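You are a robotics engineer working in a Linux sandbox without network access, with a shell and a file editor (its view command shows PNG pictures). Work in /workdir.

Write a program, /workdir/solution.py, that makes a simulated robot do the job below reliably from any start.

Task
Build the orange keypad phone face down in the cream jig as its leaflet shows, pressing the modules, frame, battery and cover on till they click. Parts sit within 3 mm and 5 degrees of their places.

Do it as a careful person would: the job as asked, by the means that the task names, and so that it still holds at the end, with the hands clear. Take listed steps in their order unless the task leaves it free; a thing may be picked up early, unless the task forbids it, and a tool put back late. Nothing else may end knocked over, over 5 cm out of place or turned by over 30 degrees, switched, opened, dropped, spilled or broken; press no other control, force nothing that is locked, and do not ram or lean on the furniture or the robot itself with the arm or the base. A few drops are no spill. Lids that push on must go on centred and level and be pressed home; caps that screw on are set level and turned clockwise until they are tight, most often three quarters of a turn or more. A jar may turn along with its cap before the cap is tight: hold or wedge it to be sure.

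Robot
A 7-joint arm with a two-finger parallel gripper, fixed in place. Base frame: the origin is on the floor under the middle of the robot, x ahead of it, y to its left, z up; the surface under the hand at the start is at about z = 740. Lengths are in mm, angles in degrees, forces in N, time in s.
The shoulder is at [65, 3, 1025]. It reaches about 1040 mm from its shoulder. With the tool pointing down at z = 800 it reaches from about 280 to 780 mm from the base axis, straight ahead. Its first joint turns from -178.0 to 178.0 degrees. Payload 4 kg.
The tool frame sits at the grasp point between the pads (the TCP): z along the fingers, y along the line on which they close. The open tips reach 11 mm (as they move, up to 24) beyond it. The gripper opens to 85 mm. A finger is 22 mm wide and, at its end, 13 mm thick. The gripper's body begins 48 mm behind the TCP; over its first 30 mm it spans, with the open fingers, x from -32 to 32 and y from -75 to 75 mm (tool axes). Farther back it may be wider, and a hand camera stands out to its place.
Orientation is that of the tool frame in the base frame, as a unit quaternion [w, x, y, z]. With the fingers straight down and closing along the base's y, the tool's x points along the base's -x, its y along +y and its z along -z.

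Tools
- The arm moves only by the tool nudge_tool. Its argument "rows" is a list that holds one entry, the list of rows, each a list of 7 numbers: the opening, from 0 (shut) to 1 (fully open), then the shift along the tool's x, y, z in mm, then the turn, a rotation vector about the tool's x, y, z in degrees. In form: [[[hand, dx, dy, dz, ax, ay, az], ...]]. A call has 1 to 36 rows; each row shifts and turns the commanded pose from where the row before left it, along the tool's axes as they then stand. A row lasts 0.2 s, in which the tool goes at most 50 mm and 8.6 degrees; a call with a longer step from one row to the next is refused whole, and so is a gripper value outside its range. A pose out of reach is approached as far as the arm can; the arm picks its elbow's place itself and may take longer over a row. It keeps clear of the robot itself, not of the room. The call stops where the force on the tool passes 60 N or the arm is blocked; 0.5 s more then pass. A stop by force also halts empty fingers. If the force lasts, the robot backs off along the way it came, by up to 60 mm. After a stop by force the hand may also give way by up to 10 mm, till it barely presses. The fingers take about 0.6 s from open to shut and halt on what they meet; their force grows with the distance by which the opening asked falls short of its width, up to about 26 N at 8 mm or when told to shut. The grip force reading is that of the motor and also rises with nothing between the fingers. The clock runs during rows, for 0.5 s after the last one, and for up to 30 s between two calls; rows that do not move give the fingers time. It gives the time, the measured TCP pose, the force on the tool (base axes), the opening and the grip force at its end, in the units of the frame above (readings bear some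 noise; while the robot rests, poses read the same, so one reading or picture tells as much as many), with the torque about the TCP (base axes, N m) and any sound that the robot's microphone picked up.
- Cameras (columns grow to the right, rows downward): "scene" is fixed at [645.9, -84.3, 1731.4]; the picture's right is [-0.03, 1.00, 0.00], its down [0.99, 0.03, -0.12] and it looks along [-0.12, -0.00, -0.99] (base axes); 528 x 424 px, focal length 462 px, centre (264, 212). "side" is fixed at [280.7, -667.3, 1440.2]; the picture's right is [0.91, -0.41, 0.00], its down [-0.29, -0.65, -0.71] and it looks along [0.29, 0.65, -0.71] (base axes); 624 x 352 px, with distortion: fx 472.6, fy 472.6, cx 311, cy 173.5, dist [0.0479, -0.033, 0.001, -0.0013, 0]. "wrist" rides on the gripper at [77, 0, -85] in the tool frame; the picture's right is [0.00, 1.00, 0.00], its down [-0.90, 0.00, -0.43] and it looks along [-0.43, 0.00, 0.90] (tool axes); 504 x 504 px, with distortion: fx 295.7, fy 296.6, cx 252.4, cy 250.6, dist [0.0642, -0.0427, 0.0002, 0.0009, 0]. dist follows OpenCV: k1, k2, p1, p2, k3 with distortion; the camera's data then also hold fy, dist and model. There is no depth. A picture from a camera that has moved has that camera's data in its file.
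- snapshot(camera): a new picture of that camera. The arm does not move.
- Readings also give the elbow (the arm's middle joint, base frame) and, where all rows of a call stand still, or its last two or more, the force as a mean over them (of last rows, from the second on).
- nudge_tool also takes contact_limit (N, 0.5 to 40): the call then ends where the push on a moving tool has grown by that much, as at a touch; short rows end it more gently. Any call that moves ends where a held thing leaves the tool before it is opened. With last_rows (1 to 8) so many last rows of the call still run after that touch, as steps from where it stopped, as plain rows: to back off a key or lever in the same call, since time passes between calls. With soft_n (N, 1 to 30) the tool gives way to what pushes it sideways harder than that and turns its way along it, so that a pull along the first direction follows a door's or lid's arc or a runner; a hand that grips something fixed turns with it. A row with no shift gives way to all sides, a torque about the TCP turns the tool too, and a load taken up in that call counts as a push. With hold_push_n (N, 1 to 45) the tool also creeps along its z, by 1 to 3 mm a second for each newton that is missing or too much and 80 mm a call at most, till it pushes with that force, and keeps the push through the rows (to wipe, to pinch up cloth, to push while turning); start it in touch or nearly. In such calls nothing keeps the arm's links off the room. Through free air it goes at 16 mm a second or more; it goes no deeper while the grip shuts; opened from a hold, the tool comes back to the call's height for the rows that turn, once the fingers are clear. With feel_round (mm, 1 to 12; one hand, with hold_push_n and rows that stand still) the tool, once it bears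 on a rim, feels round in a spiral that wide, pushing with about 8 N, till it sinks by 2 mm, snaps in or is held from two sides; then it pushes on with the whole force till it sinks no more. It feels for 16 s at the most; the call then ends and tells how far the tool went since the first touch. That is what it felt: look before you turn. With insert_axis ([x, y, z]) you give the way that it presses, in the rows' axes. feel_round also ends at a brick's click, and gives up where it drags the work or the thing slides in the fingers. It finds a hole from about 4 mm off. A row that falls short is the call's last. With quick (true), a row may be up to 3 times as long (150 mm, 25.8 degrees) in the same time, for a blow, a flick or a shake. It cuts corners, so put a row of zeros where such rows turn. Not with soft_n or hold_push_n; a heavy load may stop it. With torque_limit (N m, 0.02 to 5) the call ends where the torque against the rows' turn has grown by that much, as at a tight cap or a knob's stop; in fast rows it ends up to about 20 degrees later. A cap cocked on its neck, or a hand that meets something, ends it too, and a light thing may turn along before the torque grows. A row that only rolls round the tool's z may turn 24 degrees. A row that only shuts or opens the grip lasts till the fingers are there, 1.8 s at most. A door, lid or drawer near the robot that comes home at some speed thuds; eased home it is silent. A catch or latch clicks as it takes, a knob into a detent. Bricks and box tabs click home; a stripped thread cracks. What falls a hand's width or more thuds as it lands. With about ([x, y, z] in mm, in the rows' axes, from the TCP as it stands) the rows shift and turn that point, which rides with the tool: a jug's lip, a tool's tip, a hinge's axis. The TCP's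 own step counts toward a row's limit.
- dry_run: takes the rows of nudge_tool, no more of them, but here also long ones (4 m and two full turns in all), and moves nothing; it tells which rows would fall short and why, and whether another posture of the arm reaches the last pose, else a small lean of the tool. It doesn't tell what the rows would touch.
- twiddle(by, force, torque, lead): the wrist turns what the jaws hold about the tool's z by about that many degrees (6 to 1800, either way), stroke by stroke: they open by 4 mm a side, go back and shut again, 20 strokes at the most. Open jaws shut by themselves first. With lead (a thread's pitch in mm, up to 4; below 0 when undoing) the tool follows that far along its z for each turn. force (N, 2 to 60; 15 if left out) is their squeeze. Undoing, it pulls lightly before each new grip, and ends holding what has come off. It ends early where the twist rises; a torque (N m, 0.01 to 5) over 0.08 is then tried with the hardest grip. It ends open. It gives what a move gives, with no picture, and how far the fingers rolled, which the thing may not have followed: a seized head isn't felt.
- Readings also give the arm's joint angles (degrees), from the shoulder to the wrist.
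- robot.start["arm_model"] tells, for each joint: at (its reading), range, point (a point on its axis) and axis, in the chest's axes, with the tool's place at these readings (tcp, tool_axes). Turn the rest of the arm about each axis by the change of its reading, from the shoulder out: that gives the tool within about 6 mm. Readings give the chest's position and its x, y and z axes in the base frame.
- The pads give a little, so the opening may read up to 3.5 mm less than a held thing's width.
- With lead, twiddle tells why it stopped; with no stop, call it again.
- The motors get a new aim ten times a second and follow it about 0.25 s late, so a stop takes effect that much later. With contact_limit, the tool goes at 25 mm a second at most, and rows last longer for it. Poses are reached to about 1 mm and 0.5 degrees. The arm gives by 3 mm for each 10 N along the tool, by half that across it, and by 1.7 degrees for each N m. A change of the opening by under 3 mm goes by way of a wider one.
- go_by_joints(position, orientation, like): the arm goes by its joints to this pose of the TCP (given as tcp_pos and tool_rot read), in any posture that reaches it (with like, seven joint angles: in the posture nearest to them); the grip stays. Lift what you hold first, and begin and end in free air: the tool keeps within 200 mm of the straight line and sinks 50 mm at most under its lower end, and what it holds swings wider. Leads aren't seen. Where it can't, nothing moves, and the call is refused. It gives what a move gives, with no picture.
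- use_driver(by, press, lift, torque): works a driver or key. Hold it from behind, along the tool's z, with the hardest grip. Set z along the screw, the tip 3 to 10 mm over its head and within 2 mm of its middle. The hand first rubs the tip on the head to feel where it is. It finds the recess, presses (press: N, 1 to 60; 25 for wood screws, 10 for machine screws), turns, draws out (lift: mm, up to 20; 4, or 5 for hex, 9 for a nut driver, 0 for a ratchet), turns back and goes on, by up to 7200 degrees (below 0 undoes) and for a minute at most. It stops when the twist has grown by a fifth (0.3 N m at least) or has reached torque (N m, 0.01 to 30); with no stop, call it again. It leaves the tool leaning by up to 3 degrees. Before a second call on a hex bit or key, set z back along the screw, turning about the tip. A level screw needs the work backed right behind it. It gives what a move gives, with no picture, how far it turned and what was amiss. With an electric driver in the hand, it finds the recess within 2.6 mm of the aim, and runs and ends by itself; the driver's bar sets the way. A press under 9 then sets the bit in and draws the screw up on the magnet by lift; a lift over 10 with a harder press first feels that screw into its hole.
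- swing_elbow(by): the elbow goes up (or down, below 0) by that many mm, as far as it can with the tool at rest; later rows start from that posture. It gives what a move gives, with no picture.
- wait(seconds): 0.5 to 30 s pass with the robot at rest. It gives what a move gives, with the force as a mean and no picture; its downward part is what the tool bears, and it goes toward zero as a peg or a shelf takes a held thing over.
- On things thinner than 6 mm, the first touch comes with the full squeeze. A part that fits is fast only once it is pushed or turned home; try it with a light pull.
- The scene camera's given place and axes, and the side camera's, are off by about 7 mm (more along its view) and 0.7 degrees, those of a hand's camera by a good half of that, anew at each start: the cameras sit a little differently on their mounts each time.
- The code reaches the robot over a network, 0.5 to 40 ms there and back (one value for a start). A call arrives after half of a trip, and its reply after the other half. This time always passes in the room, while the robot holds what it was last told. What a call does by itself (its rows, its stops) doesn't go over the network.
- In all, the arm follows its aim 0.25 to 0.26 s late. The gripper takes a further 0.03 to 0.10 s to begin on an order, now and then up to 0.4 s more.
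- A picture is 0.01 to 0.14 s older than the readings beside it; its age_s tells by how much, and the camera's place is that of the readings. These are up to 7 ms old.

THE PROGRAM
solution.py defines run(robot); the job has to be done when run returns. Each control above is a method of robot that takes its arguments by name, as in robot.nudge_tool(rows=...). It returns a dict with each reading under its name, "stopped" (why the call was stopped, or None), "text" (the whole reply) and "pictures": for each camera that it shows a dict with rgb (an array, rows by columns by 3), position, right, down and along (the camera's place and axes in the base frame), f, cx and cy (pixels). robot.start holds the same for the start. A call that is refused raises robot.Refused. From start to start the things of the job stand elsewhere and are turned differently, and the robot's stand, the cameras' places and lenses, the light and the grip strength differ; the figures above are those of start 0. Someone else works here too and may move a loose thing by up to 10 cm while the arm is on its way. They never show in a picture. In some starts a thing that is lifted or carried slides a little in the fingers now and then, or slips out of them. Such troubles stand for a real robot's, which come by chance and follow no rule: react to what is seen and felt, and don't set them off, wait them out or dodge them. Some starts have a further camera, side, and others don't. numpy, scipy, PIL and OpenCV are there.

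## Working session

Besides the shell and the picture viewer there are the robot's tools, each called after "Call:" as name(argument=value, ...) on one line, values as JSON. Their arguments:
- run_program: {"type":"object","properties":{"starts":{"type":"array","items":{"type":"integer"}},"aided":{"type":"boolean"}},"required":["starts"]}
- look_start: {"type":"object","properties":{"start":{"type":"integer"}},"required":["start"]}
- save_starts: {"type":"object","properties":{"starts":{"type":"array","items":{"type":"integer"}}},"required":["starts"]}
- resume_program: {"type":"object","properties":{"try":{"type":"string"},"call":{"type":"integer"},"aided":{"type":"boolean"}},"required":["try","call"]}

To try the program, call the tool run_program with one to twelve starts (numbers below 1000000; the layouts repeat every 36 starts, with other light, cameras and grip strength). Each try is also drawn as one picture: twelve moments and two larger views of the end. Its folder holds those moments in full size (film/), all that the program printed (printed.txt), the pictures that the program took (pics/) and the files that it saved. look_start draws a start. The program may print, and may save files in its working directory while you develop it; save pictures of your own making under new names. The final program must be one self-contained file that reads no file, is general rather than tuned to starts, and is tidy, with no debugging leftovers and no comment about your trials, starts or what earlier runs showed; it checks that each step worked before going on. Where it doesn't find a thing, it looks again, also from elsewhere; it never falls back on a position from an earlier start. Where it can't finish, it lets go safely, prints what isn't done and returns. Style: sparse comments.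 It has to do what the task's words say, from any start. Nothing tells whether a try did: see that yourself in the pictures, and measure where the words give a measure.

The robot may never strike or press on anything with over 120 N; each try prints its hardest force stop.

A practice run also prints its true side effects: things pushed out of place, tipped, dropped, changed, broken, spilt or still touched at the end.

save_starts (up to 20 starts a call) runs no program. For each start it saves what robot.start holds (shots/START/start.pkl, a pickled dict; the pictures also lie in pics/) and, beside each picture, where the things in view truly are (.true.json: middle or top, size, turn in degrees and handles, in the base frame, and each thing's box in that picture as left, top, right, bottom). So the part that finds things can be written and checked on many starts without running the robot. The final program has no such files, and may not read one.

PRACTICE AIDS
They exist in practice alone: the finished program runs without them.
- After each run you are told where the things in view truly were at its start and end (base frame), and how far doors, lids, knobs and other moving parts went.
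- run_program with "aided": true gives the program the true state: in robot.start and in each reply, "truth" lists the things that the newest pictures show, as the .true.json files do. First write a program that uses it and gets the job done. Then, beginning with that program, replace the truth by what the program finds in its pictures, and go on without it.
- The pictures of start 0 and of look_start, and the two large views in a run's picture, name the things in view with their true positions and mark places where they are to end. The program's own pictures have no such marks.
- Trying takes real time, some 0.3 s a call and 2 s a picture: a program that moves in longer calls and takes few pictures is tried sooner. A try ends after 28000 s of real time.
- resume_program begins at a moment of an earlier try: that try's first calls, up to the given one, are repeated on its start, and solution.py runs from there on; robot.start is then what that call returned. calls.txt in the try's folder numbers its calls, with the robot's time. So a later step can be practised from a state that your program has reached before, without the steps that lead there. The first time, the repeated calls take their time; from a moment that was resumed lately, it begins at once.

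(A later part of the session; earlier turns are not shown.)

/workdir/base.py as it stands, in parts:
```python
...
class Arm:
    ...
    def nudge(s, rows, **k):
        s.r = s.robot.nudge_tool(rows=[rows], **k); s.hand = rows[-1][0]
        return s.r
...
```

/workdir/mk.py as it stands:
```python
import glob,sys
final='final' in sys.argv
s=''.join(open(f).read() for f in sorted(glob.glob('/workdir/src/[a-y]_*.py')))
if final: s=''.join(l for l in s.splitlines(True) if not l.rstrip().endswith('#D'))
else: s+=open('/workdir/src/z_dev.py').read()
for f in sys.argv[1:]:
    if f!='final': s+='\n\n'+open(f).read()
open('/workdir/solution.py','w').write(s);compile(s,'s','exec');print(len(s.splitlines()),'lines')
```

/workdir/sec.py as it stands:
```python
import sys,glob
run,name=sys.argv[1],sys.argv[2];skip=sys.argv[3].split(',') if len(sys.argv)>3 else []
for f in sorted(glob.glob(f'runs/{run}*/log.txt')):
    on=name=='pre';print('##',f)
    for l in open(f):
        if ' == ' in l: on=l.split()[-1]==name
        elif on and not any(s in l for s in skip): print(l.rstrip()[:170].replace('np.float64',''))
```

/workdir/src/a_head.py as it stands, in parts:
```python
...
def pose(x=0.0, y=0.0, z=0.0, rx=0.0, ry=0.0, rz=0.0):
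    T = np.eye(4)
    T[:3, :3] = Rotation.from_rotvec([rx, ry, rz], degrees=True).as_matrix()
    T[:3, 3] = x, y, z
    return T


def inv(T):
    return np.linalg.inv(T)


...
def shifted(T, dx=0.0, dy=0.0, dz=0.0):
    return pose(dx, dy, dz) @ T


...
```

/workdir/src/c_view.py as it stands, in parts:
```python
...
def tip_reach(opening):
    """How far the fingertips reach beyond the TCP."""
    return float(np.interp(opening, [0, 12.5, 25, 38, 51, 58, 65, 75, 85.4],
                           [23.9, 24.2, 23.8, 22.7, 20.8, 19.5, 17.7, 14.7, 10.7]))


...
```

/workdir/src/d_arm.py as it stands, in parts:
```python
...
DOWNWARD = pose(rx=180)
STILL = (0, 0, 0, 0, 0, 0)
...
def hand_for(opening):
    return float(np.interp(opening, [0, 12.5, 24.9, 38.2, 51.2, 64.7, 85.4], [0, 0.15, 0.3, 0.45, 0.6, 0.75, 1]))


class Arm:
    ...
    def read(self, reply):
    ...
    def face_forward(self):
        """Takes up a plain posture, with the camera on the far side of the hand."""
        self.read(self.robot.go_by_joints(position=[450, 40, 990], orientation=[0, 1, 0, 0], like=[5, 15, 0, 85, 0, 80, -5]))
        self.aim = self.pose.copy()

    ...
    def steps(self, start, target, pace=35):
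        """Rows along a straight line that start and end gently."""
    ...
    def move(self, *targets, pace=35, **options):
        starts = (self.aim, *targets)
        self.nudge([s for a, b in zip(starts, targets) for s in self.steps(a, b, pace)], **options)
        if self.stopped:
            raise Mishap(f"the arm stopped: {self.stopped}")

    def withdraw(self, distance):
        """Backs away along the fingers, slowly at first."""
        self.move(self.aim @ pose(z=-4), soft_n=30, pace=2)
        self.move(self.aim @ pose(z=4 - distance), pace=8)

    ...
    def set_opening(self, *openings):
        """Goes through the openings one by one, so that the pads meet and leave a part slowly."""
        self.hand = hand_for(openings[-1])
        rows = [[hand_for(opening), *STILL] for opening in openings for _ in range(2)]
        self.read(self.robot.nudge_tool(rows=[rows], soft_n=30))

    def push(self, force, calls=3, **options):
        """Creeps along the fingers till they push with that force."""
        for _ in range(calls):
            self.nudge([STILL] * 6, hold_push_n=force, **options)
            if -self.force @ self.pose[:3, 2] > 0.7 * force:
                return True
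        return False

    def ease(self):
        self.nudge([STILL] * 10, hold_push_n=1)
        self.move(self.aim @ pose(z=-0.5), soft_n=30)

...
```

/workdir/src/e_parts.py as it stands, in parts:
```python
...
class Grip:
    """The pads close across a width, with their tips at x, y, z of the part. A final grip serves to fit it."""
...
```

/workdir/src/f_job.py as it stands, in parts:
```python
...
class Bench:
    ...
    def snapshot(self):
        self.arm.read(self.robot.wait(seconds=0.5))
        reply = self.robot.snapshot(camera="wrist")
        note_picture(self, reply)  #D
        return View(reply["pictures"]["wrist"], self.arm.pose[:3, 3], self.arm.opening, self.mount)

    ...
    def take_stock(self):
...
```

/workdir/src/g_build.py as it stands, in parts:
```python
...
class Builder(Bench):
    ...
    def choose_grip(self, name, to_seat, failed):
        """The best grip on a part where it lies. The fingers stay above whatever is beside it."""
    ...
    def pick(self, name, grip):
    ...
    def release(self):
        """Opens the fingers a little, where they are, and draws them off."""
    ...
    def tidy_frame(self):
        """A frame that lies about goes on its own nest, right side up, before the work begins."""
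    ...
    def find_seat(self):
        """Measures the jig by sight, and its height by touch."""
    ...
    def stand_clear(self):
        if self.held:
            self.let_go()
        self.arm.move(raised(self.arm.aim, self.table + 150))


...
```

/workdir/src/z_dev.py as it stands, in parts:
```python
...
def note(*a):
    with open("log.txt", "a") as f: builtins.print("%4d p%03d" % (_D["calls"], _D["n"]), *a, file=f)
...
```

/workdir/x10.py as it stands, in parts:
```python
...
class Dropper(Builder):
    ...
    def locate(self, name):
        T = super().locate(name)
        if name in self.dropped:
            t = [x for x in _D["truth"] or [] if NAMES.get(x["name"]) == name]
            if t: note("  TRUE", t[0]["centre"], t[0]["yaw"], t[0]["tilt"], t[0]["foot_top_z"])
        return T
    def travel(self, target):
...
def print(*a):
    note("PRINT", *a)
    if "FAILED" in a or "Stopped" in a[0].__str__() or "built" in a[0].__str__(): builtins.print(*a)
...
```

```bash
cd /workdir; cat > rec2.py <<'E'
import sys,glob,re
# one line per dropped part
for f in sorted(glob.glob(f'runs/{sys.argv[1]}*/log.txt')):
    L=open(f).read().splitlines();sec=[[]]
    for l in L:
        if ' == ' in l: sec.append([])
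        sec[-1].append(l)
    for s in sec:
        ev=''
        for l in s:
            if 'DROP' in l: ev+='D'
            elif 'PRINT' in l:
                for k,c in (('left the tool','S'),('missed','m'),('force on','c'),('no longer','n'),('out of reach','r'),('slid in','l'),('slipped out','o'),('not home','h'),('not go in','g'),('caught more','W'),('FAILED',' FAIL'),('dropped',''),('built',''),('Stopped','')):
                    if k in l: ev+=c;break
                else: ev+='?'
            elif ' drag ' in l: ev+='~'
            elif ' down ' in l: ev+='v'
            elif ' cand ' in l and ' == ' in s[0]: ev+='w'
            elif 'located' in l and ' True ' in l: ev+='U'
        t=[l.split('TRUE')[1] for l in s if 'TRUE' in l]
        if ev not in sys.argv[2].split(',') if len(sys.argv)>2 else 1: print(f.split('/')[1][9:],s[0].split()[-1] if ' == ' in s[0] else 'pre',ev,t[0] if t else '',int(s[-1].split()[0])-int(s[0].split()[0]))
E
python rec2.py 030; grep -h "tray" runs/030*/log.txt | cut -c1-260; grep -h weigh runs/030*/log.txt | awk '{print $NF}' | tr -d ']' | sort -n | tr '\n' ' '
```

```text
2 pre v  58
2 housing D  [639.0, 103.0, 758.0] -90.0 5 [750.0, 767.0] 57
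2 keypad Dv  [618.0, -49.0, 748.0] -107.0 0 [745.0, 751.0] 130
2 display D  [621.0, -163.0, 754.0] -88.0 0 [752.0, 756.0] 70
2 earpiece D  [742.0, -57.0, 754.0] -80.0 0 [752.0, 756.0] 70
2 board Dv  [594.0, 141.0, 754.0] -92.0 0 [752.0, 755.0] 118
2 speaker DUSwUmUnUmwUnwwUnUnwUmwUmwwUmUnwwUnUmUmwUm FAIL  [672.0, -27.0, 752.0] -125.0 90 [736.0, 768.0] 541
2 buzzer Dv  [793.0, -56.0, 755.0] -89.0 0 [752.0, 757.0] 116
2 camera Dv  [700.0, -103.0, 749.0] -76.0 0 [745.0, 753.0] 81
2 lamp Dv  [739.0, -146.0, 749.0] -79.0 0 [745.0, 753.0] 83
2 frame Dv  [698.0, 110.0, 757.0] -91.0 17 [740.0, 774.0] 92
2 battery D  [671.0, -69.0, 755.0] -87.0 16 [745.0, 766.0] 80
2 cover D  [744.0, 142.0, 753.0] -91.0 1 [749.0, 756.0] 74
33 pre v  56
33 housing D  [522.0, 252.0, 757.0] -81.0 0 [752.0, 762.0] 60
33 keypad Dv  [533.0, 37.0, 754.0] -90.0 5 [748.0, 759.0] 130
33 display Dv  [545.0, -63.0, 747.0] -84.0 0 [745.0, 749.0] 117
33 earpiece D  [594.0, -74.0, 754.0] -72.0 0 [752.0, 756.0] 87
33 board D~mm~mm~mm~mm~mm FAIL  [562.0, 91.0, 749.0] -82.0 16 [740.0, 758.0] 300
34 pre v  60
34 housing D~mm~mm~mm~m~v  [535.0, 72.0, 753.0] -86.0 16 [740.0, 765.0] 335
34 keypad D  [481.0, -162.0, 755.0] -81.0 0 [752.0, 758.0] 74
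34 display Dv  [498.0, -222.0, 753.0] -87.0 17 [745.0, 762.0] 120
34 earpiece Dv  [614.0, -85.0, 742.0] -70.0 0 [740.0, 744.0] 120
34 board Dv  [486.0, 130.0, 754.0] -82.0 0 [752.0, 755.0] 99
34 speaker Dv  [580.0, -59.0, 751.0] -106.0 0 [748.0, 755.0] 97
34 buzzer DUvhUvSwmmv  [578.0, -83.0, 743.0] 79.0 90 [740.0, 747.0] 297
34 camera DUmUmUnUnUoUmUnUnUnUmUnUmUmUnUm FAIL  [617.0, -12.0, 762.0] -90.0 0 [758.0, 766.0] 284
34 lamp Dv  [640.0, -162.0, 749.0] -83.0 0 [745.0, 753.0] 95
34 frame D  [624.0, 131.0, 759.0] -85.0 7 [745.0, 774.0] 82
34 battery D  [575.0, -154.0, 755.0] -95.0 10 [745.0, 765.0] 63
34 cover D  [662.0, 129.0, 753.0] -83.0 2 [749.0, 756.0] 93
35 pre v  57
35 housing D  [541.0, 233.0, 757.0] -90.0 0 [752.0, 762.0] 63
35 keypad D  [520.0, -50.0, 755.0] -95.0 16 [745.0, 764.0] 90
35 display oSD  [587.0, -15.0, 752.0] -90.0 0 [750.0, 754.0] 56
35 earpiece DUmUvUvv  [610.0, -155.0, 747.0] -96.0 180 [745.0, 749.0] 167
35 board D~mm~mm~mm~mm~mm FAIL  [556.0, 43.0, 747.0] -90.0 13 [740.0, 754.0] 301
  31 p010 tray [('(710.08 -120.21 740.00 | 0.0 0.0 -84.47)', 0.74), ('(710.08 -120.22 740.00 | 0.0 0.0 -84.47)', 0.73), ('(710.08 -120.21 740.00 | 0.0 0.0 -84.47)', 0.74)] ['(709.44 -119.85 740.00 | 0.0 0.0 -84.25)', '(709.16 -120.16 740.00 | 0.0 0.0 -84.22)',
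  31 p010 tray [('(669.49 192.75 740.00 | 0.0 0.0 -91.34)', 0.69), ('(669.49 192.75 740.00 | 0.0 0.0 -91.34)', 0.69), ('(669.49 192.75 740.00 | 0.0 0.0 -91.34)', 0.69)] ['(669.83 192.55 740.00 | 0.0 0.0 -91.00)', '(669.37 192.08 740.00 | 0.0 0.0 -91.27)', '(66
  31 p010 tray [('(567.29 -135.97 740.00 | 0.0 0.0 -76.83)', 0.7), ('(567.29 -135.97 740.00 | 0.0 0.0 -76.83)', 0.7), ('(567.29 -135.97 740.00 | 0.0 0.0 -76.83)', 0.7)] ['(567.61 -136.38 740.00 | 0.0 0.0 -76.83)', '(567.24 -136.85 740.00 | 0.0 0.0 -76.85)', '(
  31 p010 tray [('(608.77 227.59 740.00 | 0.0 0.0 -80.50)', 0.68), ('(608.77 227.57 740.00 | 0.0 0.0 -80.51)', 0.68), ('(608.77 227.59 740.00 | 0.0 0.0 -80.51)', 0.68)] ['(609.06 227.63 740.00 | 0.0 0.0 -80.62)', '(608.60 227.62 740.00 | 0.0 0.0 -80.46)', '(60
  32 p010 tray [('(580.55 -190.01 740.00 | 0.0 0.0 -83.10)', 0.7), ('(580.55 -190.01 740.00 | 0.0 0.0 -83.10)', 0.7), ('(580.55 -190.01 740.00 | 0.0 0.0 -83.10)', 0.7)] ['(580.22 -190.44 740.00 | 0.0 0.0 -83.10)', '(579.93 -190.70 740.00 | 0.0 0.0 -83.11)', '(
  32 p010 tray [('(587.60 169.50 740.00 | 0.0 0.0 -84.66)', 0.74), ('(587.60 169.50 740.00 | 0.0 0.0 -84.66)', 0.74), ('(587.60 169.50 740.00 | 0.0 0.0 -84.66)', 0.74)] ['(587.61 168.78 740.00 | 0.0 0.0 -84.75)', '(587.64 168.66 740.00 | 0.0 0.0 -84.42)', '(58
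  31 p010 tray [('(576.35 -208.62 740.00 | 0.0 0.0 -94.82)', 0.81), ('(576.35 -208.62 740.00 | 0.0 0.0 -94.82)', 0.81), ('(576.35 -208.62 740.00 | 0.0 0.0 -94.82)', 0.81)] ['(576.56 -208.27 740.00 | 0.0 0.0 -94.79)', '(576.11 -208.78 740.00 | 0.0 0.0 -94.87)',
  31 p010 tray [('(621.19 188.83 740.00 | 0.0 0.0 -89.39)', 0.59), ('(621.19 188.83 740.00 | 0.0 0.0 -89.39)', 0.59), ('(621.19 188.83 740.00 | 0.0 0.0 -89.39)', 0.59)] ['(621.64 188.51 740.00 | 0.0 0.0 -89.55)', '(621.59 189.29 740.00 | 0.0 0.0 -89.17)', '(62
-0.23 -0.18 -0.17 -0.13 -0.12 -0.12 -0.11 -0.07 -0.07 -0.05 -0.05 -0.05 -0.04 -0.03 -0.03 -0.02 -0.02 -0.02 -0.01      0.02 0.03 0.06 0.09 0.12 
```

```bash
cd /workdir; f(){ python sec.py $1 $2 'stereo,    !,measured,before' | cut -c1-120 | sed -n "$3"; }; f 030_start33 board '5,30p'; f 030_start35 board '5,22p'; f 030_start34 housing '5,50p' | grep -v "TRUE\|PRINT"
```

```text
 490 p062   DROP board 9 0.1
 490 p062 PRINT dropped
 498 p064   located board False (561.85 90.56 747.76 | -0.6 -16.7 -81.73)
 498 p064   TRUE [562.0, 91.0, 749.0] -82.0 16 [740.0, 758.0]
 498 p064   grip (0, 0.0, 0.0, -1.2, 50.6, 0.0, 8.5) False cost 28.5 bite 0.0
 498 p064   drag [77.19 11.22  0.  ] 20.9 44.5
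 513 p066   located board False (571.06 89.97 747.18 | -2.0 -11.6 -80.77)
 513 p066   TRUE [571.0, 90.0, 748.0] -81.0 12 [740.0, 757.0]
 513 p066   grip (0, 0.0, -20.0, -1.2, 50.6, 0.0, 6.0) False cost 28.9 bite 0.0
 522 p067   sound True [1.  0.1 0. ] 772.3
 524 p067   shut 41.7 [ 0.29 -0.71  1.68] [-0.27 -0.12 -3.8 ]
 527 p067 PRINT the grip on the board missed
 535 p069   located board False (570.93 89.95 747.33 | -1.8 -11.8 -80.71)
 535 p069   TRUE [571.0, 90.0, 748.0] -81.0 12 [740.0, 757.0]
 535 p069   grip (0, 0.0, 20.0, -1.2, 50.6, 0.0, 6.0) False cost 29.2 bite 0.0
 542 p070   sound True [0.2 0.9 1.4] 768.0
 544 p070   shut 41.9 [ 0.07 -0.06  0.43] [ 0.87 -1.43  0.89]
 547 p070 PRINT the grip on the board missed
 555 p072   located board False (569.82 93.75 746.50 | -1.9 -10.7 -80.06)
 555 p072   TRUE [570.0, 94.0, 748.0] -80.0 11 [740.0, 756.0]
 555 p072   grip (0, 0.0, -38.0, -1.2, 50.6, 0.0, 5.5) False cost 29.9 bite 0.0
 555 p072   drag [10.13  6.44  0.  ] 39.7 44.5
 569 p074   located board False (570.71 94.54 746.78 | -1.8 -10.6 -80.18)
 569 p074   TRUE [571.0, 95.0, 748.0] -80.0 11 [740.0, 756.0]
 569 p074   grip (0, 0.0, 38.0, -1.2, 50.6, 0.0, 5.5) False cost 30.0 bite 0.0
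 578 p075   sound False [0.5 0.8 0.7] 767.5
 474 p069   DROP board 10 0.0
 474 p069 PRINT dropped
 482 p071   located board False (556.36 43.18 745.45 | -0.1 -12.5 -89.90)
 482 p071   TRUE [556.0, 43.0, 747.0] -90.0 13 [740.0, 754.0]
 482 p071   grip (0, 0.0, 0.0, -1.2, 50.6, 0.0, 0.0) False cost 27.3 bite 0.0
 482 p071   drag [-55.47  22.86   0.  ] 13.0 39.2
 496 p073   located board False (531.27 51.86 745.92 | 0.3 -12.3 -87.33)
 496 p073   TRUE [531.0, 52.0, 747.0] -87.0 12 [740.0, 754.0]
 496 p073   grip (0, 0.0, 20.0, -1.2, 50.6, 0.0, 0.0) False cost 27.9 bite 0.0
 504 p074   sound False [ 0.2  0.2 -0.1] 766.7
 506 p074   shut 42.0 [0.22 0.06 0.04] [-0.92  0.33  0.43]
 509 p074 PRINT the grip on the board missed
 517 p076   located board False (531.51 51.97 745.18 | -0.2 -12.1 -87.08)
 517 p076   TRUE [531.0, 52.0, 747.0] -87.0 12 [740.0, 754.0]
 517 p076   grip (0, 0.0, -20.0, -1.2, 50.6, 0.0, 0.0) False cost 28.2 bite 0.0
 525 p077   sound False [-0.6  0.9 -0.5] 766.4
 527 p077   shut 42.3 [-0.11  0.15  0.16] [ 0.68 -0.62  1.06]
 530 p077 PRINT the grip on the board missed
 102 p021   DROP housing 11 0.1
 110 p023   located housing False (534.59 73.54 748.27 | 0.1 16.7 -86.45)
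 110 p023   grip (0, 0.0, 0.0, 0.6, 56.0, 0.0, -8.5) False cost 28.6 bite 0.0
 110 p023   drag [-59.89  -3.71   0.  ] 15.6 29.7
 125 p025   located housing False (526.99 74.22 747.97 | -0.1 16.6 -85.67)
 125 p025   grip (0, 0.0, -20.0, 0.6, 56.0, 0.0, -8.5) False cost 29.7 bite 0.0
 132 p026   sound True [-0.1 -0.8  0.7] 770.8
 134 p026   shut 47.2 [ 0.06 -0.03 -0.08] [0.23 0.41 0.37]
 145 p028   located housing False (527.61 70.67 746.97 | -0.2 14.9 -85.41)
 145 p028   grip (0, 0.0, 20.0, 0.6, 56.0, 0.0, -7.5) False cost 29.8 bite 0.0
 153 p029   sound True [ 0.1 -0.5  0.8] 770.5
 155 p029   shut 46.9 [ 0.26 -0.07  0.14] [-0.15  0.91 -0.23]
 166 p031   located housing False (528.04 66.39 746.85 | -0.0 14.2 -85.48)
 166 p031   grip (0, 0.0, -38.0, 0.6, 56.0, 0.0, -7.0) False cost 30.5 bite 0.0
 166 p031   drag [-47.85  -3.78   0.  ] 15.1 45.2
 181 p033   located housing False (522.49 65.55 747.25 | -0.2 15.2 -86.80)
 181 p033   grip (0, 0.0, 38.0, 0.6, 56.0, 0.0, -7.5) False cost 30.7 bite 0.0
 187 p034   sound True [-0.2 -0.3  1.1] 770.5
 189 p034   shut 47.3 [-0.02 -0.06 -0.1 ] [0.48 0.75 0.11]
 200 p036   located housing False (522.15 62.25 746.89 | -0.2 14.3 -88.46)
 200 p036   grip (0, 0.0, -54.0, 0.6, 56.0, 0.0, -7.0) False cost 31.3 bite 0.0
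 206 p037   sound False [-0.9  0.7  0.8] 770.8
 208 p037   shut 47.4 [-0.12  0.16  0.28] [ 0.26  1.51 -0.7 ]
 219 p039   located housing False (521.46 63.86 746.85 | -0.1 14.4 -89.63)
 219 p039   grip (0, 0.0, 54.0, 0.6, 56.0, 0.0, -7.0) False cost 31.5 bite 0.0
 219 p039   drag [-48.    -0.31   0.  ] 15.1 45.2
 235 p041   located housing False (520.34 62.38 747.66 | -0.2 14.8 -87.86)
 235 p041   grip (0, 0.0, 0.0, 0.6, 56.0, 0.0, -15.0) False cost 31.8 bite 0.0
 241 p042   sound True [ 0.1  0.6 -0.2] 773.0
 243 p042   shut 47.4 [0.   1.13 0.37] [-0.28 -1.47 -2.56]
 254 p044   located housing False (519.69 60.91 747.31 | -0.6 13.1 -90.10)
```

```bash
cd /workdir; f(){ python sec.py $1 $2 'stereo,    !,before' | cut -c1-120 | sed -n "$3"; }; f 030_start2 speaker '8,34p'; f 030_start34 camera '9,32p'
```

```text
 541 p071   DROP speaker 9 0.0
 541 p071 PRINT dropped
 549 p073   measured speaker 0 (666.83 -24.34 740.00 | 0.0 0.0 -83.48) 0.26 0.64 0.17 False
 549 p073   measured speaker 1 (671.81 -27.67 745.00 | 0.0 0.0 -83.48) 0.31 0.66 0 False
 549 p073   measured speaker 2 (673.43 -25.70 745.00 | 0.0 0.0 -123.05) 0.61 0.94 0 False
 549 p073   located speaker True (673.43 -25.70 745.00 | 0.0 0.0 -123.05)
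 549 p073   TRUE [672.0, -27.0, 752.0] -125.0 90 [736.0, 768.0]
 549 p073   grip (-90, 0.0, 0.0, 0.6, 5.0, 0.0, 0.0) False cost 5.9 bite 5.8
 558 p074   sound True [0.1 0.6 0.5] 772.1
 560 p074   shut 6.9 [ 0.   -0.03  0.1 ] [ 0.17  0.1  -0.68]
 563 p074   weigh [ 0.14  0.13 -0.02]
 564 p074 PRINT the arm stopped: stopped in row 28: the held thing left the tool; the commanded pose is now the measured
 572 p076   measured speaker 0 (612.13 122.73 740.00 | 0.0 0.0 -72.48) 0.1 0.87 0.09 True
 572 p076   measured speaker 1 (605.47 115.87 740.00 | 0.0 0.0 -83.48) 0.21 0.9 0 True
 572 p076   measured speaker 2 (623.06 123.67 740.00 | 0.0 0.0 -1.53) 0.33 0.94 0 False
 581 p079   cand speaker [((0.82), '(696.53 205.58 746.00 | 0.0 0.0 -2.28)'), ((0.6), '(625.77 170.63 746.00 | 0.0 0.0 -
 587 p081   measured speaker 2 (702.54 178.58 740.00 | 0.0 0.0 -3.02) 0.43 0.64 0 False
 593 p083   measured speaker 0 (631.67 156.44 740.00 | 0.0 0.0 -85.21) 0.12 0.92 0.11 True
 593 p083   measured speaker 2 (641.17 147.21 742.97 | 0.0 0.0 -91.01) 0.56 0.91 0 False
 593 p083   located speaker True (641.17 147.21 742.97 | 0.0 0.0 -91.01)
 593 p083   TRUE [218.0, 94.0, 12.0] -1.0 90 [-1.0, 26.0]
 593 p083   grip (0, 0.0, 3.1, 0.6, 23.4, 0.0, 0.0) False cost 6.8 bite 5.8
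 600 p084   sound True [0.4 0.3 1. ] 774.7
 602 p084   shut 14.3 [ 0.07  0.09 -0.04] [ 0.07  0.62 -7.15]
 605 p084 PRINT the grip on the speaker missed
 613 p086   measured speaker 1 (629.33 140.74 745.00 | 0.0 0.0 -83.48) 0.18 0.78 0 True
 613 p086   measured speaker 2 (640.21 142.54 740.00 | 0.0 0.0 -91.07) 0.58 0.92 0 False
1252 p155 PRINT dropped
1260 p157   measured camera 0 (615.03 -131.26 745.10 | 0.0 0.0 -87.11) 0.4 0.53 0.14 True
1260 p157   measured camera 1 (615.83 -130.06 745.10 | 0.0 0.0 -83.26) 0.64 0.54 0 False
1260 p157   measured camera 2 (613.34 -126.25 745.59 | -8.2 54.2 -97.61) 0.89 0.19 0 True
1260 p157   located camera True (615.83 -130.06 745.10 | 0.0 0.0 -83.26)
1260 p157   TRUE [617.0, -12.0, 762.0] -90.0 0 [758.0, 766.0]
1260 p157   grip (0, 0.0, 4.2, 0.6, 11.8, -25.0, 0.0) False cost 13.1 bite 3.2
1267 p158   sound True [-0.8 -1.1  0.3] 771.3
1269 p158   shut 2.8 [ 0.14 -0.06  0.07] [-0.7   0.51 -0.24]
1272 p158 PRINT the grip on the camera missed
1280 p160   measured camera 0 (569.63 -149.37 745.10 | 0.0 0.0 -83.27) 0.39 0.94 0.13 False
1280 p160   measured camera 1 (559.84 -149.03 752.10 | 0.0 0.0 -83.23) 0.46 0.66 0 False
1280 p160   measured camera 2 (567.48 -149.57 742.15 | -8.1 26.9 -96.11) 0.75 0.97 0 False
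1280 p160   located camera True (567.48 -149.57 742.15 | -8.1 26.9 -96.11)
1280 p160   TRUE [617.0, -12.0, 762.0] -90.0 0 [758.0, 766.0]
1280 p160   grip (-90, -11.1, -0.0, 0.6, 5.6, 8.0, 0.0) False cost 14.0 bite 2.8
1286 p161   sound True [-0.6  1.2  0.1] 776.8
1288 p161   shut 0.1 [-0.4  -0.13  0.37] [ 0.76 -1.02  0.05]
1291 p161 PRINT the grip on the camera missed
1299 p163   measured camera 0 (558.80 -149.61 752.10 | 0.0 0.0 -83.09) 0.33 0.43 0.0 False
1299 p163   measured camera 1 (557.73 -151.22 745.10 | 0.0 0.0 -82.94) 0.39 0.45 0 True
1299 p163   measured camera 2 (567.87 -152.76 740.10 | 0.0 0.0 -82.71) 0.61 0.97 0 False
1299 p163   located camera True (567.87 -152.76 740.10 | 0.0 0.0 -82.71)
1299 p163   TRUE [617.0, -12.0, 762.0] -90.0 0 [758.0, 766.0]
```

```bash
cd /workdir; cat > x11.py <<'E'
def run(robot):
    b = Builder(robot); arm = b.arm
    def truth(tag, name="main board"):
        r = robot.snapshot(camera="wrist")
        t = [t for t in r["truth"] if t["name"] == name]
        note(tag, t and (t[0]["centre"], t[0]["yaw"], t[0]["tilt"], t[0]["foot_top_z"]), "open", arm.opening, "tips", round(arm.tips - b.table, 2), arm.force)
    arm.face_forward(); b.take_stock(); b.tidy_frame(); b.find_seat()
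    b.locate("board"); b.pick("board", b.choose_grip("board", True, []))
    goal = pose(725, 45, b.table + 1.5, rz=-90)
    over = goal @ inv(b.hold)
    b.travel(shifted(over, dz=10)); arm.push(2, calls=4); arm.ease(); b.release()
    for lean, roll in ((0, 0), (20, 0), (45, 0)):
        T = b.locate("board"); note("== lean", lean)
        g = Grip(0, 0, 0, 0, 50.6, lean)
        tool = T @ g.tool
        arm.hand = hand_for(57)
        b.travel(shifted(tool, dz=8 + 11 * math.sin(math.radians(lean))))
        arm.nudge(arm.steps(arm.aim, shifted(arm.aim, dz=-14), pace=0.5), contact_limit=1.5)
        truth("touch")
        for o in (54, 52, 50, 47, 43, 39, 35, 31):
            arm.hand = hand_for(o)
            arm.nudge([STILL] * 5, hold_push_n=1.5)
            note("  o", o, arm.opening, arm.reply["grasp_force"], round(arm.tips - b.table, 2), arm.force)
            if arm.opening > o + 6: break
        truth("shut")
        arm.move(shifted(arm.aim, dz=10), pace=1.5); truth("lifted")
        arm.move(shifted(arm.aim, 0, 25, 0), shifted(arm.aim, 0, 0, 0), pace=20); truth("shaken")
        arm.move(shifted(arm.aim, dz=-8), pace=1.5)
        arm.set_opening(50, 58); arm.withdraw(15)
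    for force in (1.5, 4, 10):
        T = b.locate("board"); note("== drag", force)
        arm.hand = 0.0
        b.travel(T @ pose(0, -7, 8 + tip_reach(0), rz=90) @ DOWNWARD)
        arm.push(force); truth("touch")
        arm.nudge(arm.steps(arm.aim, shifted(arm.aim, 0, 10 if force != 4 else -10), pace=2), hold_push_n=force); truth("dragged")
        arm.ease(); arm.withdraw(12)
    for turn in (0, 90):
        T = b.locate("board"); note("== push", turn)
        arm.hand = 0.0
        b.travel(T @ pose(0, 59 + 18, 6 + tip_reach(0), rz=90 + turn) @ DOWNWARD)
        arm.push(1.5); truth("touch")
        arm.nudge(arm.steps(arm.aim, shifted(arm.aim, -12), pace=2), hold_push_n=1); truth("pushed")
        arm.ease(); arm.withdraw(12)
    b.locate("board"); truth("end")
    b.stand_clear()
E
python mk.py x11.py
```

```text
1516 lines
```

Call:
run_program(starts=[33], aided=true)

```text
start 33: the program crashed; ended at 214 s after 100 calls; force stops 0; side effects: none; picture: runs/031_start33/film.png
truly, at the start (base frame, mm): front housing middle [522.0, 258.0, 757.0], turned -81.0 degrees; rubber keypad middle [466.0, -120.0, 755.0], turned -74.0 degrees; display module middle [484.0, -198.0, 754.0], turned -81.0 degrees; earpiece middle [594.0, -74.0, 754.0], turned -72.0 degrees; main board middle [537.0, 169.0, 754.0], turned -83.0 degrees; round loudspeaker middle [539.0, -102.0, 755.0], turned -77.0 degrees; camera block middle [636.0, -121.0, 756.0], turned -71.0 degrees; torch lamp middle [647.0, -171.0, 756.0], turned -77.0 degrees; buzzer motor middle [642.0, -63.0, 755.0], turned -82.0 degrees; middle frame middle [551.0, 63.0, 756.0], turned -88.0 degrees; block battery middle [567.0, -178.0, 757.0], turned -73.0 degrees; battery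 cover middle [695.0, 195.0, 754.0], turned -81.0 degrees; push button middle [505.0, 405.0, 757.0], turned -90.0 degrees; port bung middle [471.0, 439.0, 757.0], turned -87.0 degrees; charge display middle [539.0, 443.0, 757.0], turned -94.0 degrees; shell board middle [609.0, 227.0, 746.0], turned -81.0 degrees
truly, at the end (base frame, mm): front housing middle [522.0, 258.0, 757.0], turned -81.0 degrees; rubber keypad middle [466.0, -120.0, 755.0], turned -74.0 degrees; display module middle [484.0, -198.0, 754.0], turned -81.0 degrees; earpiece middle [594.0, -74.0, 754.0], turned -72.0 degrees; main board middle [725.0, 35.0, 742.0], turned -90.0 degrees; round loudspeaker middle [539.0, -102.0, 755.0], turned -77.0 degrees; camera block middle [636.0, -121.0, 756.0], turned -71.0 degrees; torch lamp middle [647.0, -171.0, 756.0], turned -77.0 degrees; buzzer motor middle [642.0, -63.0, 755.0], turned -82.0 degrees; middle frame middle [682.0, 285.0, 755.0], turned -81.0 degrees; block battery middle [567.0, -178.0, 757.0], turned -73.0 degrees; battery cover middle [695.0, 195.0, 754.0], turned -81.0 degrees; shell board middle [609.0, 227.0, 746.0], turned -81.0 degrees; keypad phone leaflet middle [936.0, 120.0, 873.0], turned -77.0 degrees; module board middle [567.0, -137.0, 746.0], turned -77.0 degrees; power bank sleeve middle [685.0, 395.0, 781.0], turned -87.0 degrees
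Traceback (most recent call last):
  File "solution.py", line 1482, in run
    b.travel(shifted(over, dz=10)); arm.push(2, calls=4); arm.ease(); b.release()
    ~~~~~~~~^^^^^^^^^^^^^^^^^^^^^^
  File "solution.py", line 894, in travel
    self.arm.move(*[raised(tool, level) for tool in ends], target, pace=25 if self.held else 35)
    ~~~~~~~~~~~~~^^^^^^^^^^^^^^^^^^^^^^^^^^^^^^^^^^^^^^^^^^^^^^^^^^^^^^^^^^^^^^^^^^^^^^^^^^^^^^^
  File "solution.py", line 669, in move
    raise Mishap(f"the arm stopped: {self.stopped}")
<run_path>.Mishap: the arm stopped: stopped in row 31: the held thing left the tool; the commanded pose is now the measured one
```

```bash
cd /workdir && wc -l src/*.py && ls && cat mk.py && cat x11.py && cat x10.py
```

```text
   61 src/a_head.py
  146 src/b_shapes.py
  149 src/c_view.py
  202 src/c_w_search.py
  165 src/d_arm.py
  107 src/e_parts.py
  237 src/f_job.py
  383 src/g_build.py
   19 src/z_dev.py
 1469 total
P1.pkl
ba.py
base.py
det.py
dev.py
drops.py
ed.py
frames.pk
geo.py
kin.py
mk.py
moved.py
moved2.py
off.py
orth.py
ov.py
p
pics
rec.py
rec2.py
runs
sec.py
shots
show.py
solution.py
src
src_bak5
src_bak6
st.py
start0
stats.py
t.py
t1.py
t10.py
t11.py
t2.pk
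t2.py
t3.py
t4.py
t5.py
t6.py
t7.py
t7b.py
t7c.py
t8.py
t9.py
tab.py
tune.py
under.pk
v
x1.py
x10.py
x11.py
x2.py
x3.py
x4.py
x5.py
x6.py
x7.py
x8.py
x9.py
import glob,sys
final='final' in sys.argv
s=''.join(open(f).read() for f in sorted(glob.glob('/workdir/src/[a-y]_*.py')))
if final: s=''.join(l for l in s.splitlines(True) if not l.rstrip().endswith('#D'))
else: s+=open('/workdir/src/z_dev.py').read()
for f in sys.argv[1:]:
    if f!='final': s+='\n\n'+open(f).read()
open('/workdir/solution.py','w').write(s);compile(s,'s','exec');print(len(s.splitlines()),'lines')
def run(robot):
    b = Builder(robot); arm = b.arm
    def truth(tag, name="main board"):
        r = robot.snapshot(camera="wrist")
        t = [t for t in r["truth"] if t["name"] == name]
        note(tag, t and (t[0]["centre"], t[0]["yaw"], t[0]["tilt"], t[0]["foot_top_z"]), "open", arm.opening, "tips", round(arm.tips - b.table, 2), arm.force)
    arm.face_forward(); b.take_stock(); b.tidy_frame(); b.find_seat()
    b.locate("board"); b.pick("board", b.choose_grip("board", True, []))
    goal = pose(725, 45, b.table + 1.5, rz=-90)
    over = goal @ inv(b.hold)
    b.travel(shifted(over, dz=10)); arm.push(2, calls=4); arm.ease(); b.release()
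    for lean, roll in ((0, 0), (20, 0), (45, 0)):
        T = b.locate("board"); note("== lean", lean)
        g = Grip(0, 0, 0, 0, 50.6, lean)
        tool = T @ g.tool
        arm.hand = hand_for(57)
        b.travel(shifted(tool, dz=8 + 11 * math.sin(math.radians(lean))))
        arm.nudge(arm.steps(arm.aim, shifted(arm.aim, dz=-14), pace=0.5), contact_limit=1.5)
        truth("touch")
        for o in (54, 52, 50, 47, 43, 39, 35, 31):
            arm.hand = hand_for(o)
            arm.nudge([STILL] * 5, hold_push_n=1.5)
            note("  o", o, arm.opening, arm.reply["grasp_force"], round(arm.tips - b.table, 2), arm.force)
            if arm.opening > o + 6: break
        truth("shut")
        arm.move(shifted(arm.aim, dz=10), pace=1.5); truth("lifted")
        arm.move(shifted(arm.aim, 0, 25, 0), shifted(arm.aim, 0, 0, 0), pace=20); truth("shaken")
        arm.move(shifted(arm.aim, dz=-8), pace=1.5)
        arm.set_opening(50, 58); arm.withdraw(15)
    for force in (1.5, 4, 10):
        T = b.locate("board"); note("== drag", force)
        arm.hand = 0.0
        b.travel(T @ pose(0, -7, 8 + tip_reach(0), rz=90) @ DOWNWARD)
        arm.push(force); truth("touch")
        arm.nudge(arm.steps(arm.aim, shifted(arm.aim, 0, 10 if force != 4 else -10), pace=2), hold_push_n=force); truth("dragged")
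        arm.ease(); arm.withdraw(12)
    for turn in (0, 90):
        T = b.locate("board"); note("== push", turn)
        arm.hand = 0.0
        b.travel(T @ pose(0, 59 + 18, 6 + tip_reach(0), rz=90 + turn) @ DOWNWARD)
        arm.push(1.5); truth("touch")
        arm.nudge(arm.steps(arm.aim, shifted(arm.aim, -12), pace=2), hold_push_n=1); truth("pushed")
        arm.ease(); arm.withdraw(12)
    b.locate("board"); truth("end")
    b.stand_clear()
NAMES={'front housing':'housing','rubber keypad':'keypad','display module':'display','earpiece':'earpiece','main board':'board','round loudspeaker':'speaker','camera block':'camera','torch lamp':'lamp','buzzer motor':'buzzer','middle frame':'frame','block battery':'battery','battery cover':'cover'}
_np = note_picture
def note_picture(bench, reply):
    _np(bench, reply); _D["truth"] = reply.get("truth")
class Dropper(Builder):
    dropped = ()
    def locate(self, name):
        T = super().locate(name)
        if name in self.dropped:
            t = [x for x in _D["truth"] or [] if NAMES.get(x["name"]) == name]
            if t: note("  TRUE", t[0]["centre"], t[0]["yaw"], t[0]["tilt"], t[0]["foot_top_z"])
        return T
    def travel(self, target):
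        name = self.held
        if not name or self.phone is None or name in self.dropped: return super().travel(target)
        self.dropped += (name,)
        arm = self.arm
        ends = arm.aim, target
        level = max(self.clear_height(between(*ends, share)) for share in np.linspace(0, 1, 9))
        P = [arm.aim, *[raised(tool, level) for tool in ends], target]
        legs = [arm.steps(a, b, 25) for a, b in zip(P, P[1:])]
        rows = sum(legs, [])
        # by distance along the way
        d = np.cumsum([np.linalg.norm(r[:3]) for r in rows])
        k = int(np.searchsorted(d, self.rng.uniform(0, d[-1] - 8)))
        k = max(0, k - 1)
        h = hand_for(self.grip.width + 3.5)
        rows = [[arm.hand if i < k else h, *map(float, r)] for i, r in enumerate((rows + [STILL] * 4)[:k + 4])][-36:] if k + 4 <= 36 else None
        if rows is None: return super().travel(target)
        arm.read(self.robot.nudge_tool(rows=[rows])); arm.aim = arm.pose.copy(); arm.hand = 0.0
        arm.read(self.robot.nudge_tool(rows=[[[0.0, 0, 0, -10, 0, 0, 0]] + [[0.0, *STILL]] * 2])); arm.aim = arm.pose.copy()
        note("  DROP", name, k, arm.opening)
        raise Mishap("dropped")
    def fit_part(self, name):
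        try:
            super().fit_part(name)
        except Unfinished as why:
            print("FAILED", why)
            if name in ("housing", "board", "frame"): raise
def print(*a):
    note("PRINT", *a)
    if "FAILED" in a or "Stopped" in a[0].__str__() or "built" in a[0].__str__(): builtins.print(*a)
def run(robot):
    b = Dropper(robot)
    b.rng = np.random.default_rng(int(robot.start['pictures']['wrist']['rgb'].sum()))
    try:
        b.build(); print("built")
    except (Mishap, Unfinished, robot.Refused) as why:
        print(f"Stopped: {why}")
    b.stand_clear()
```

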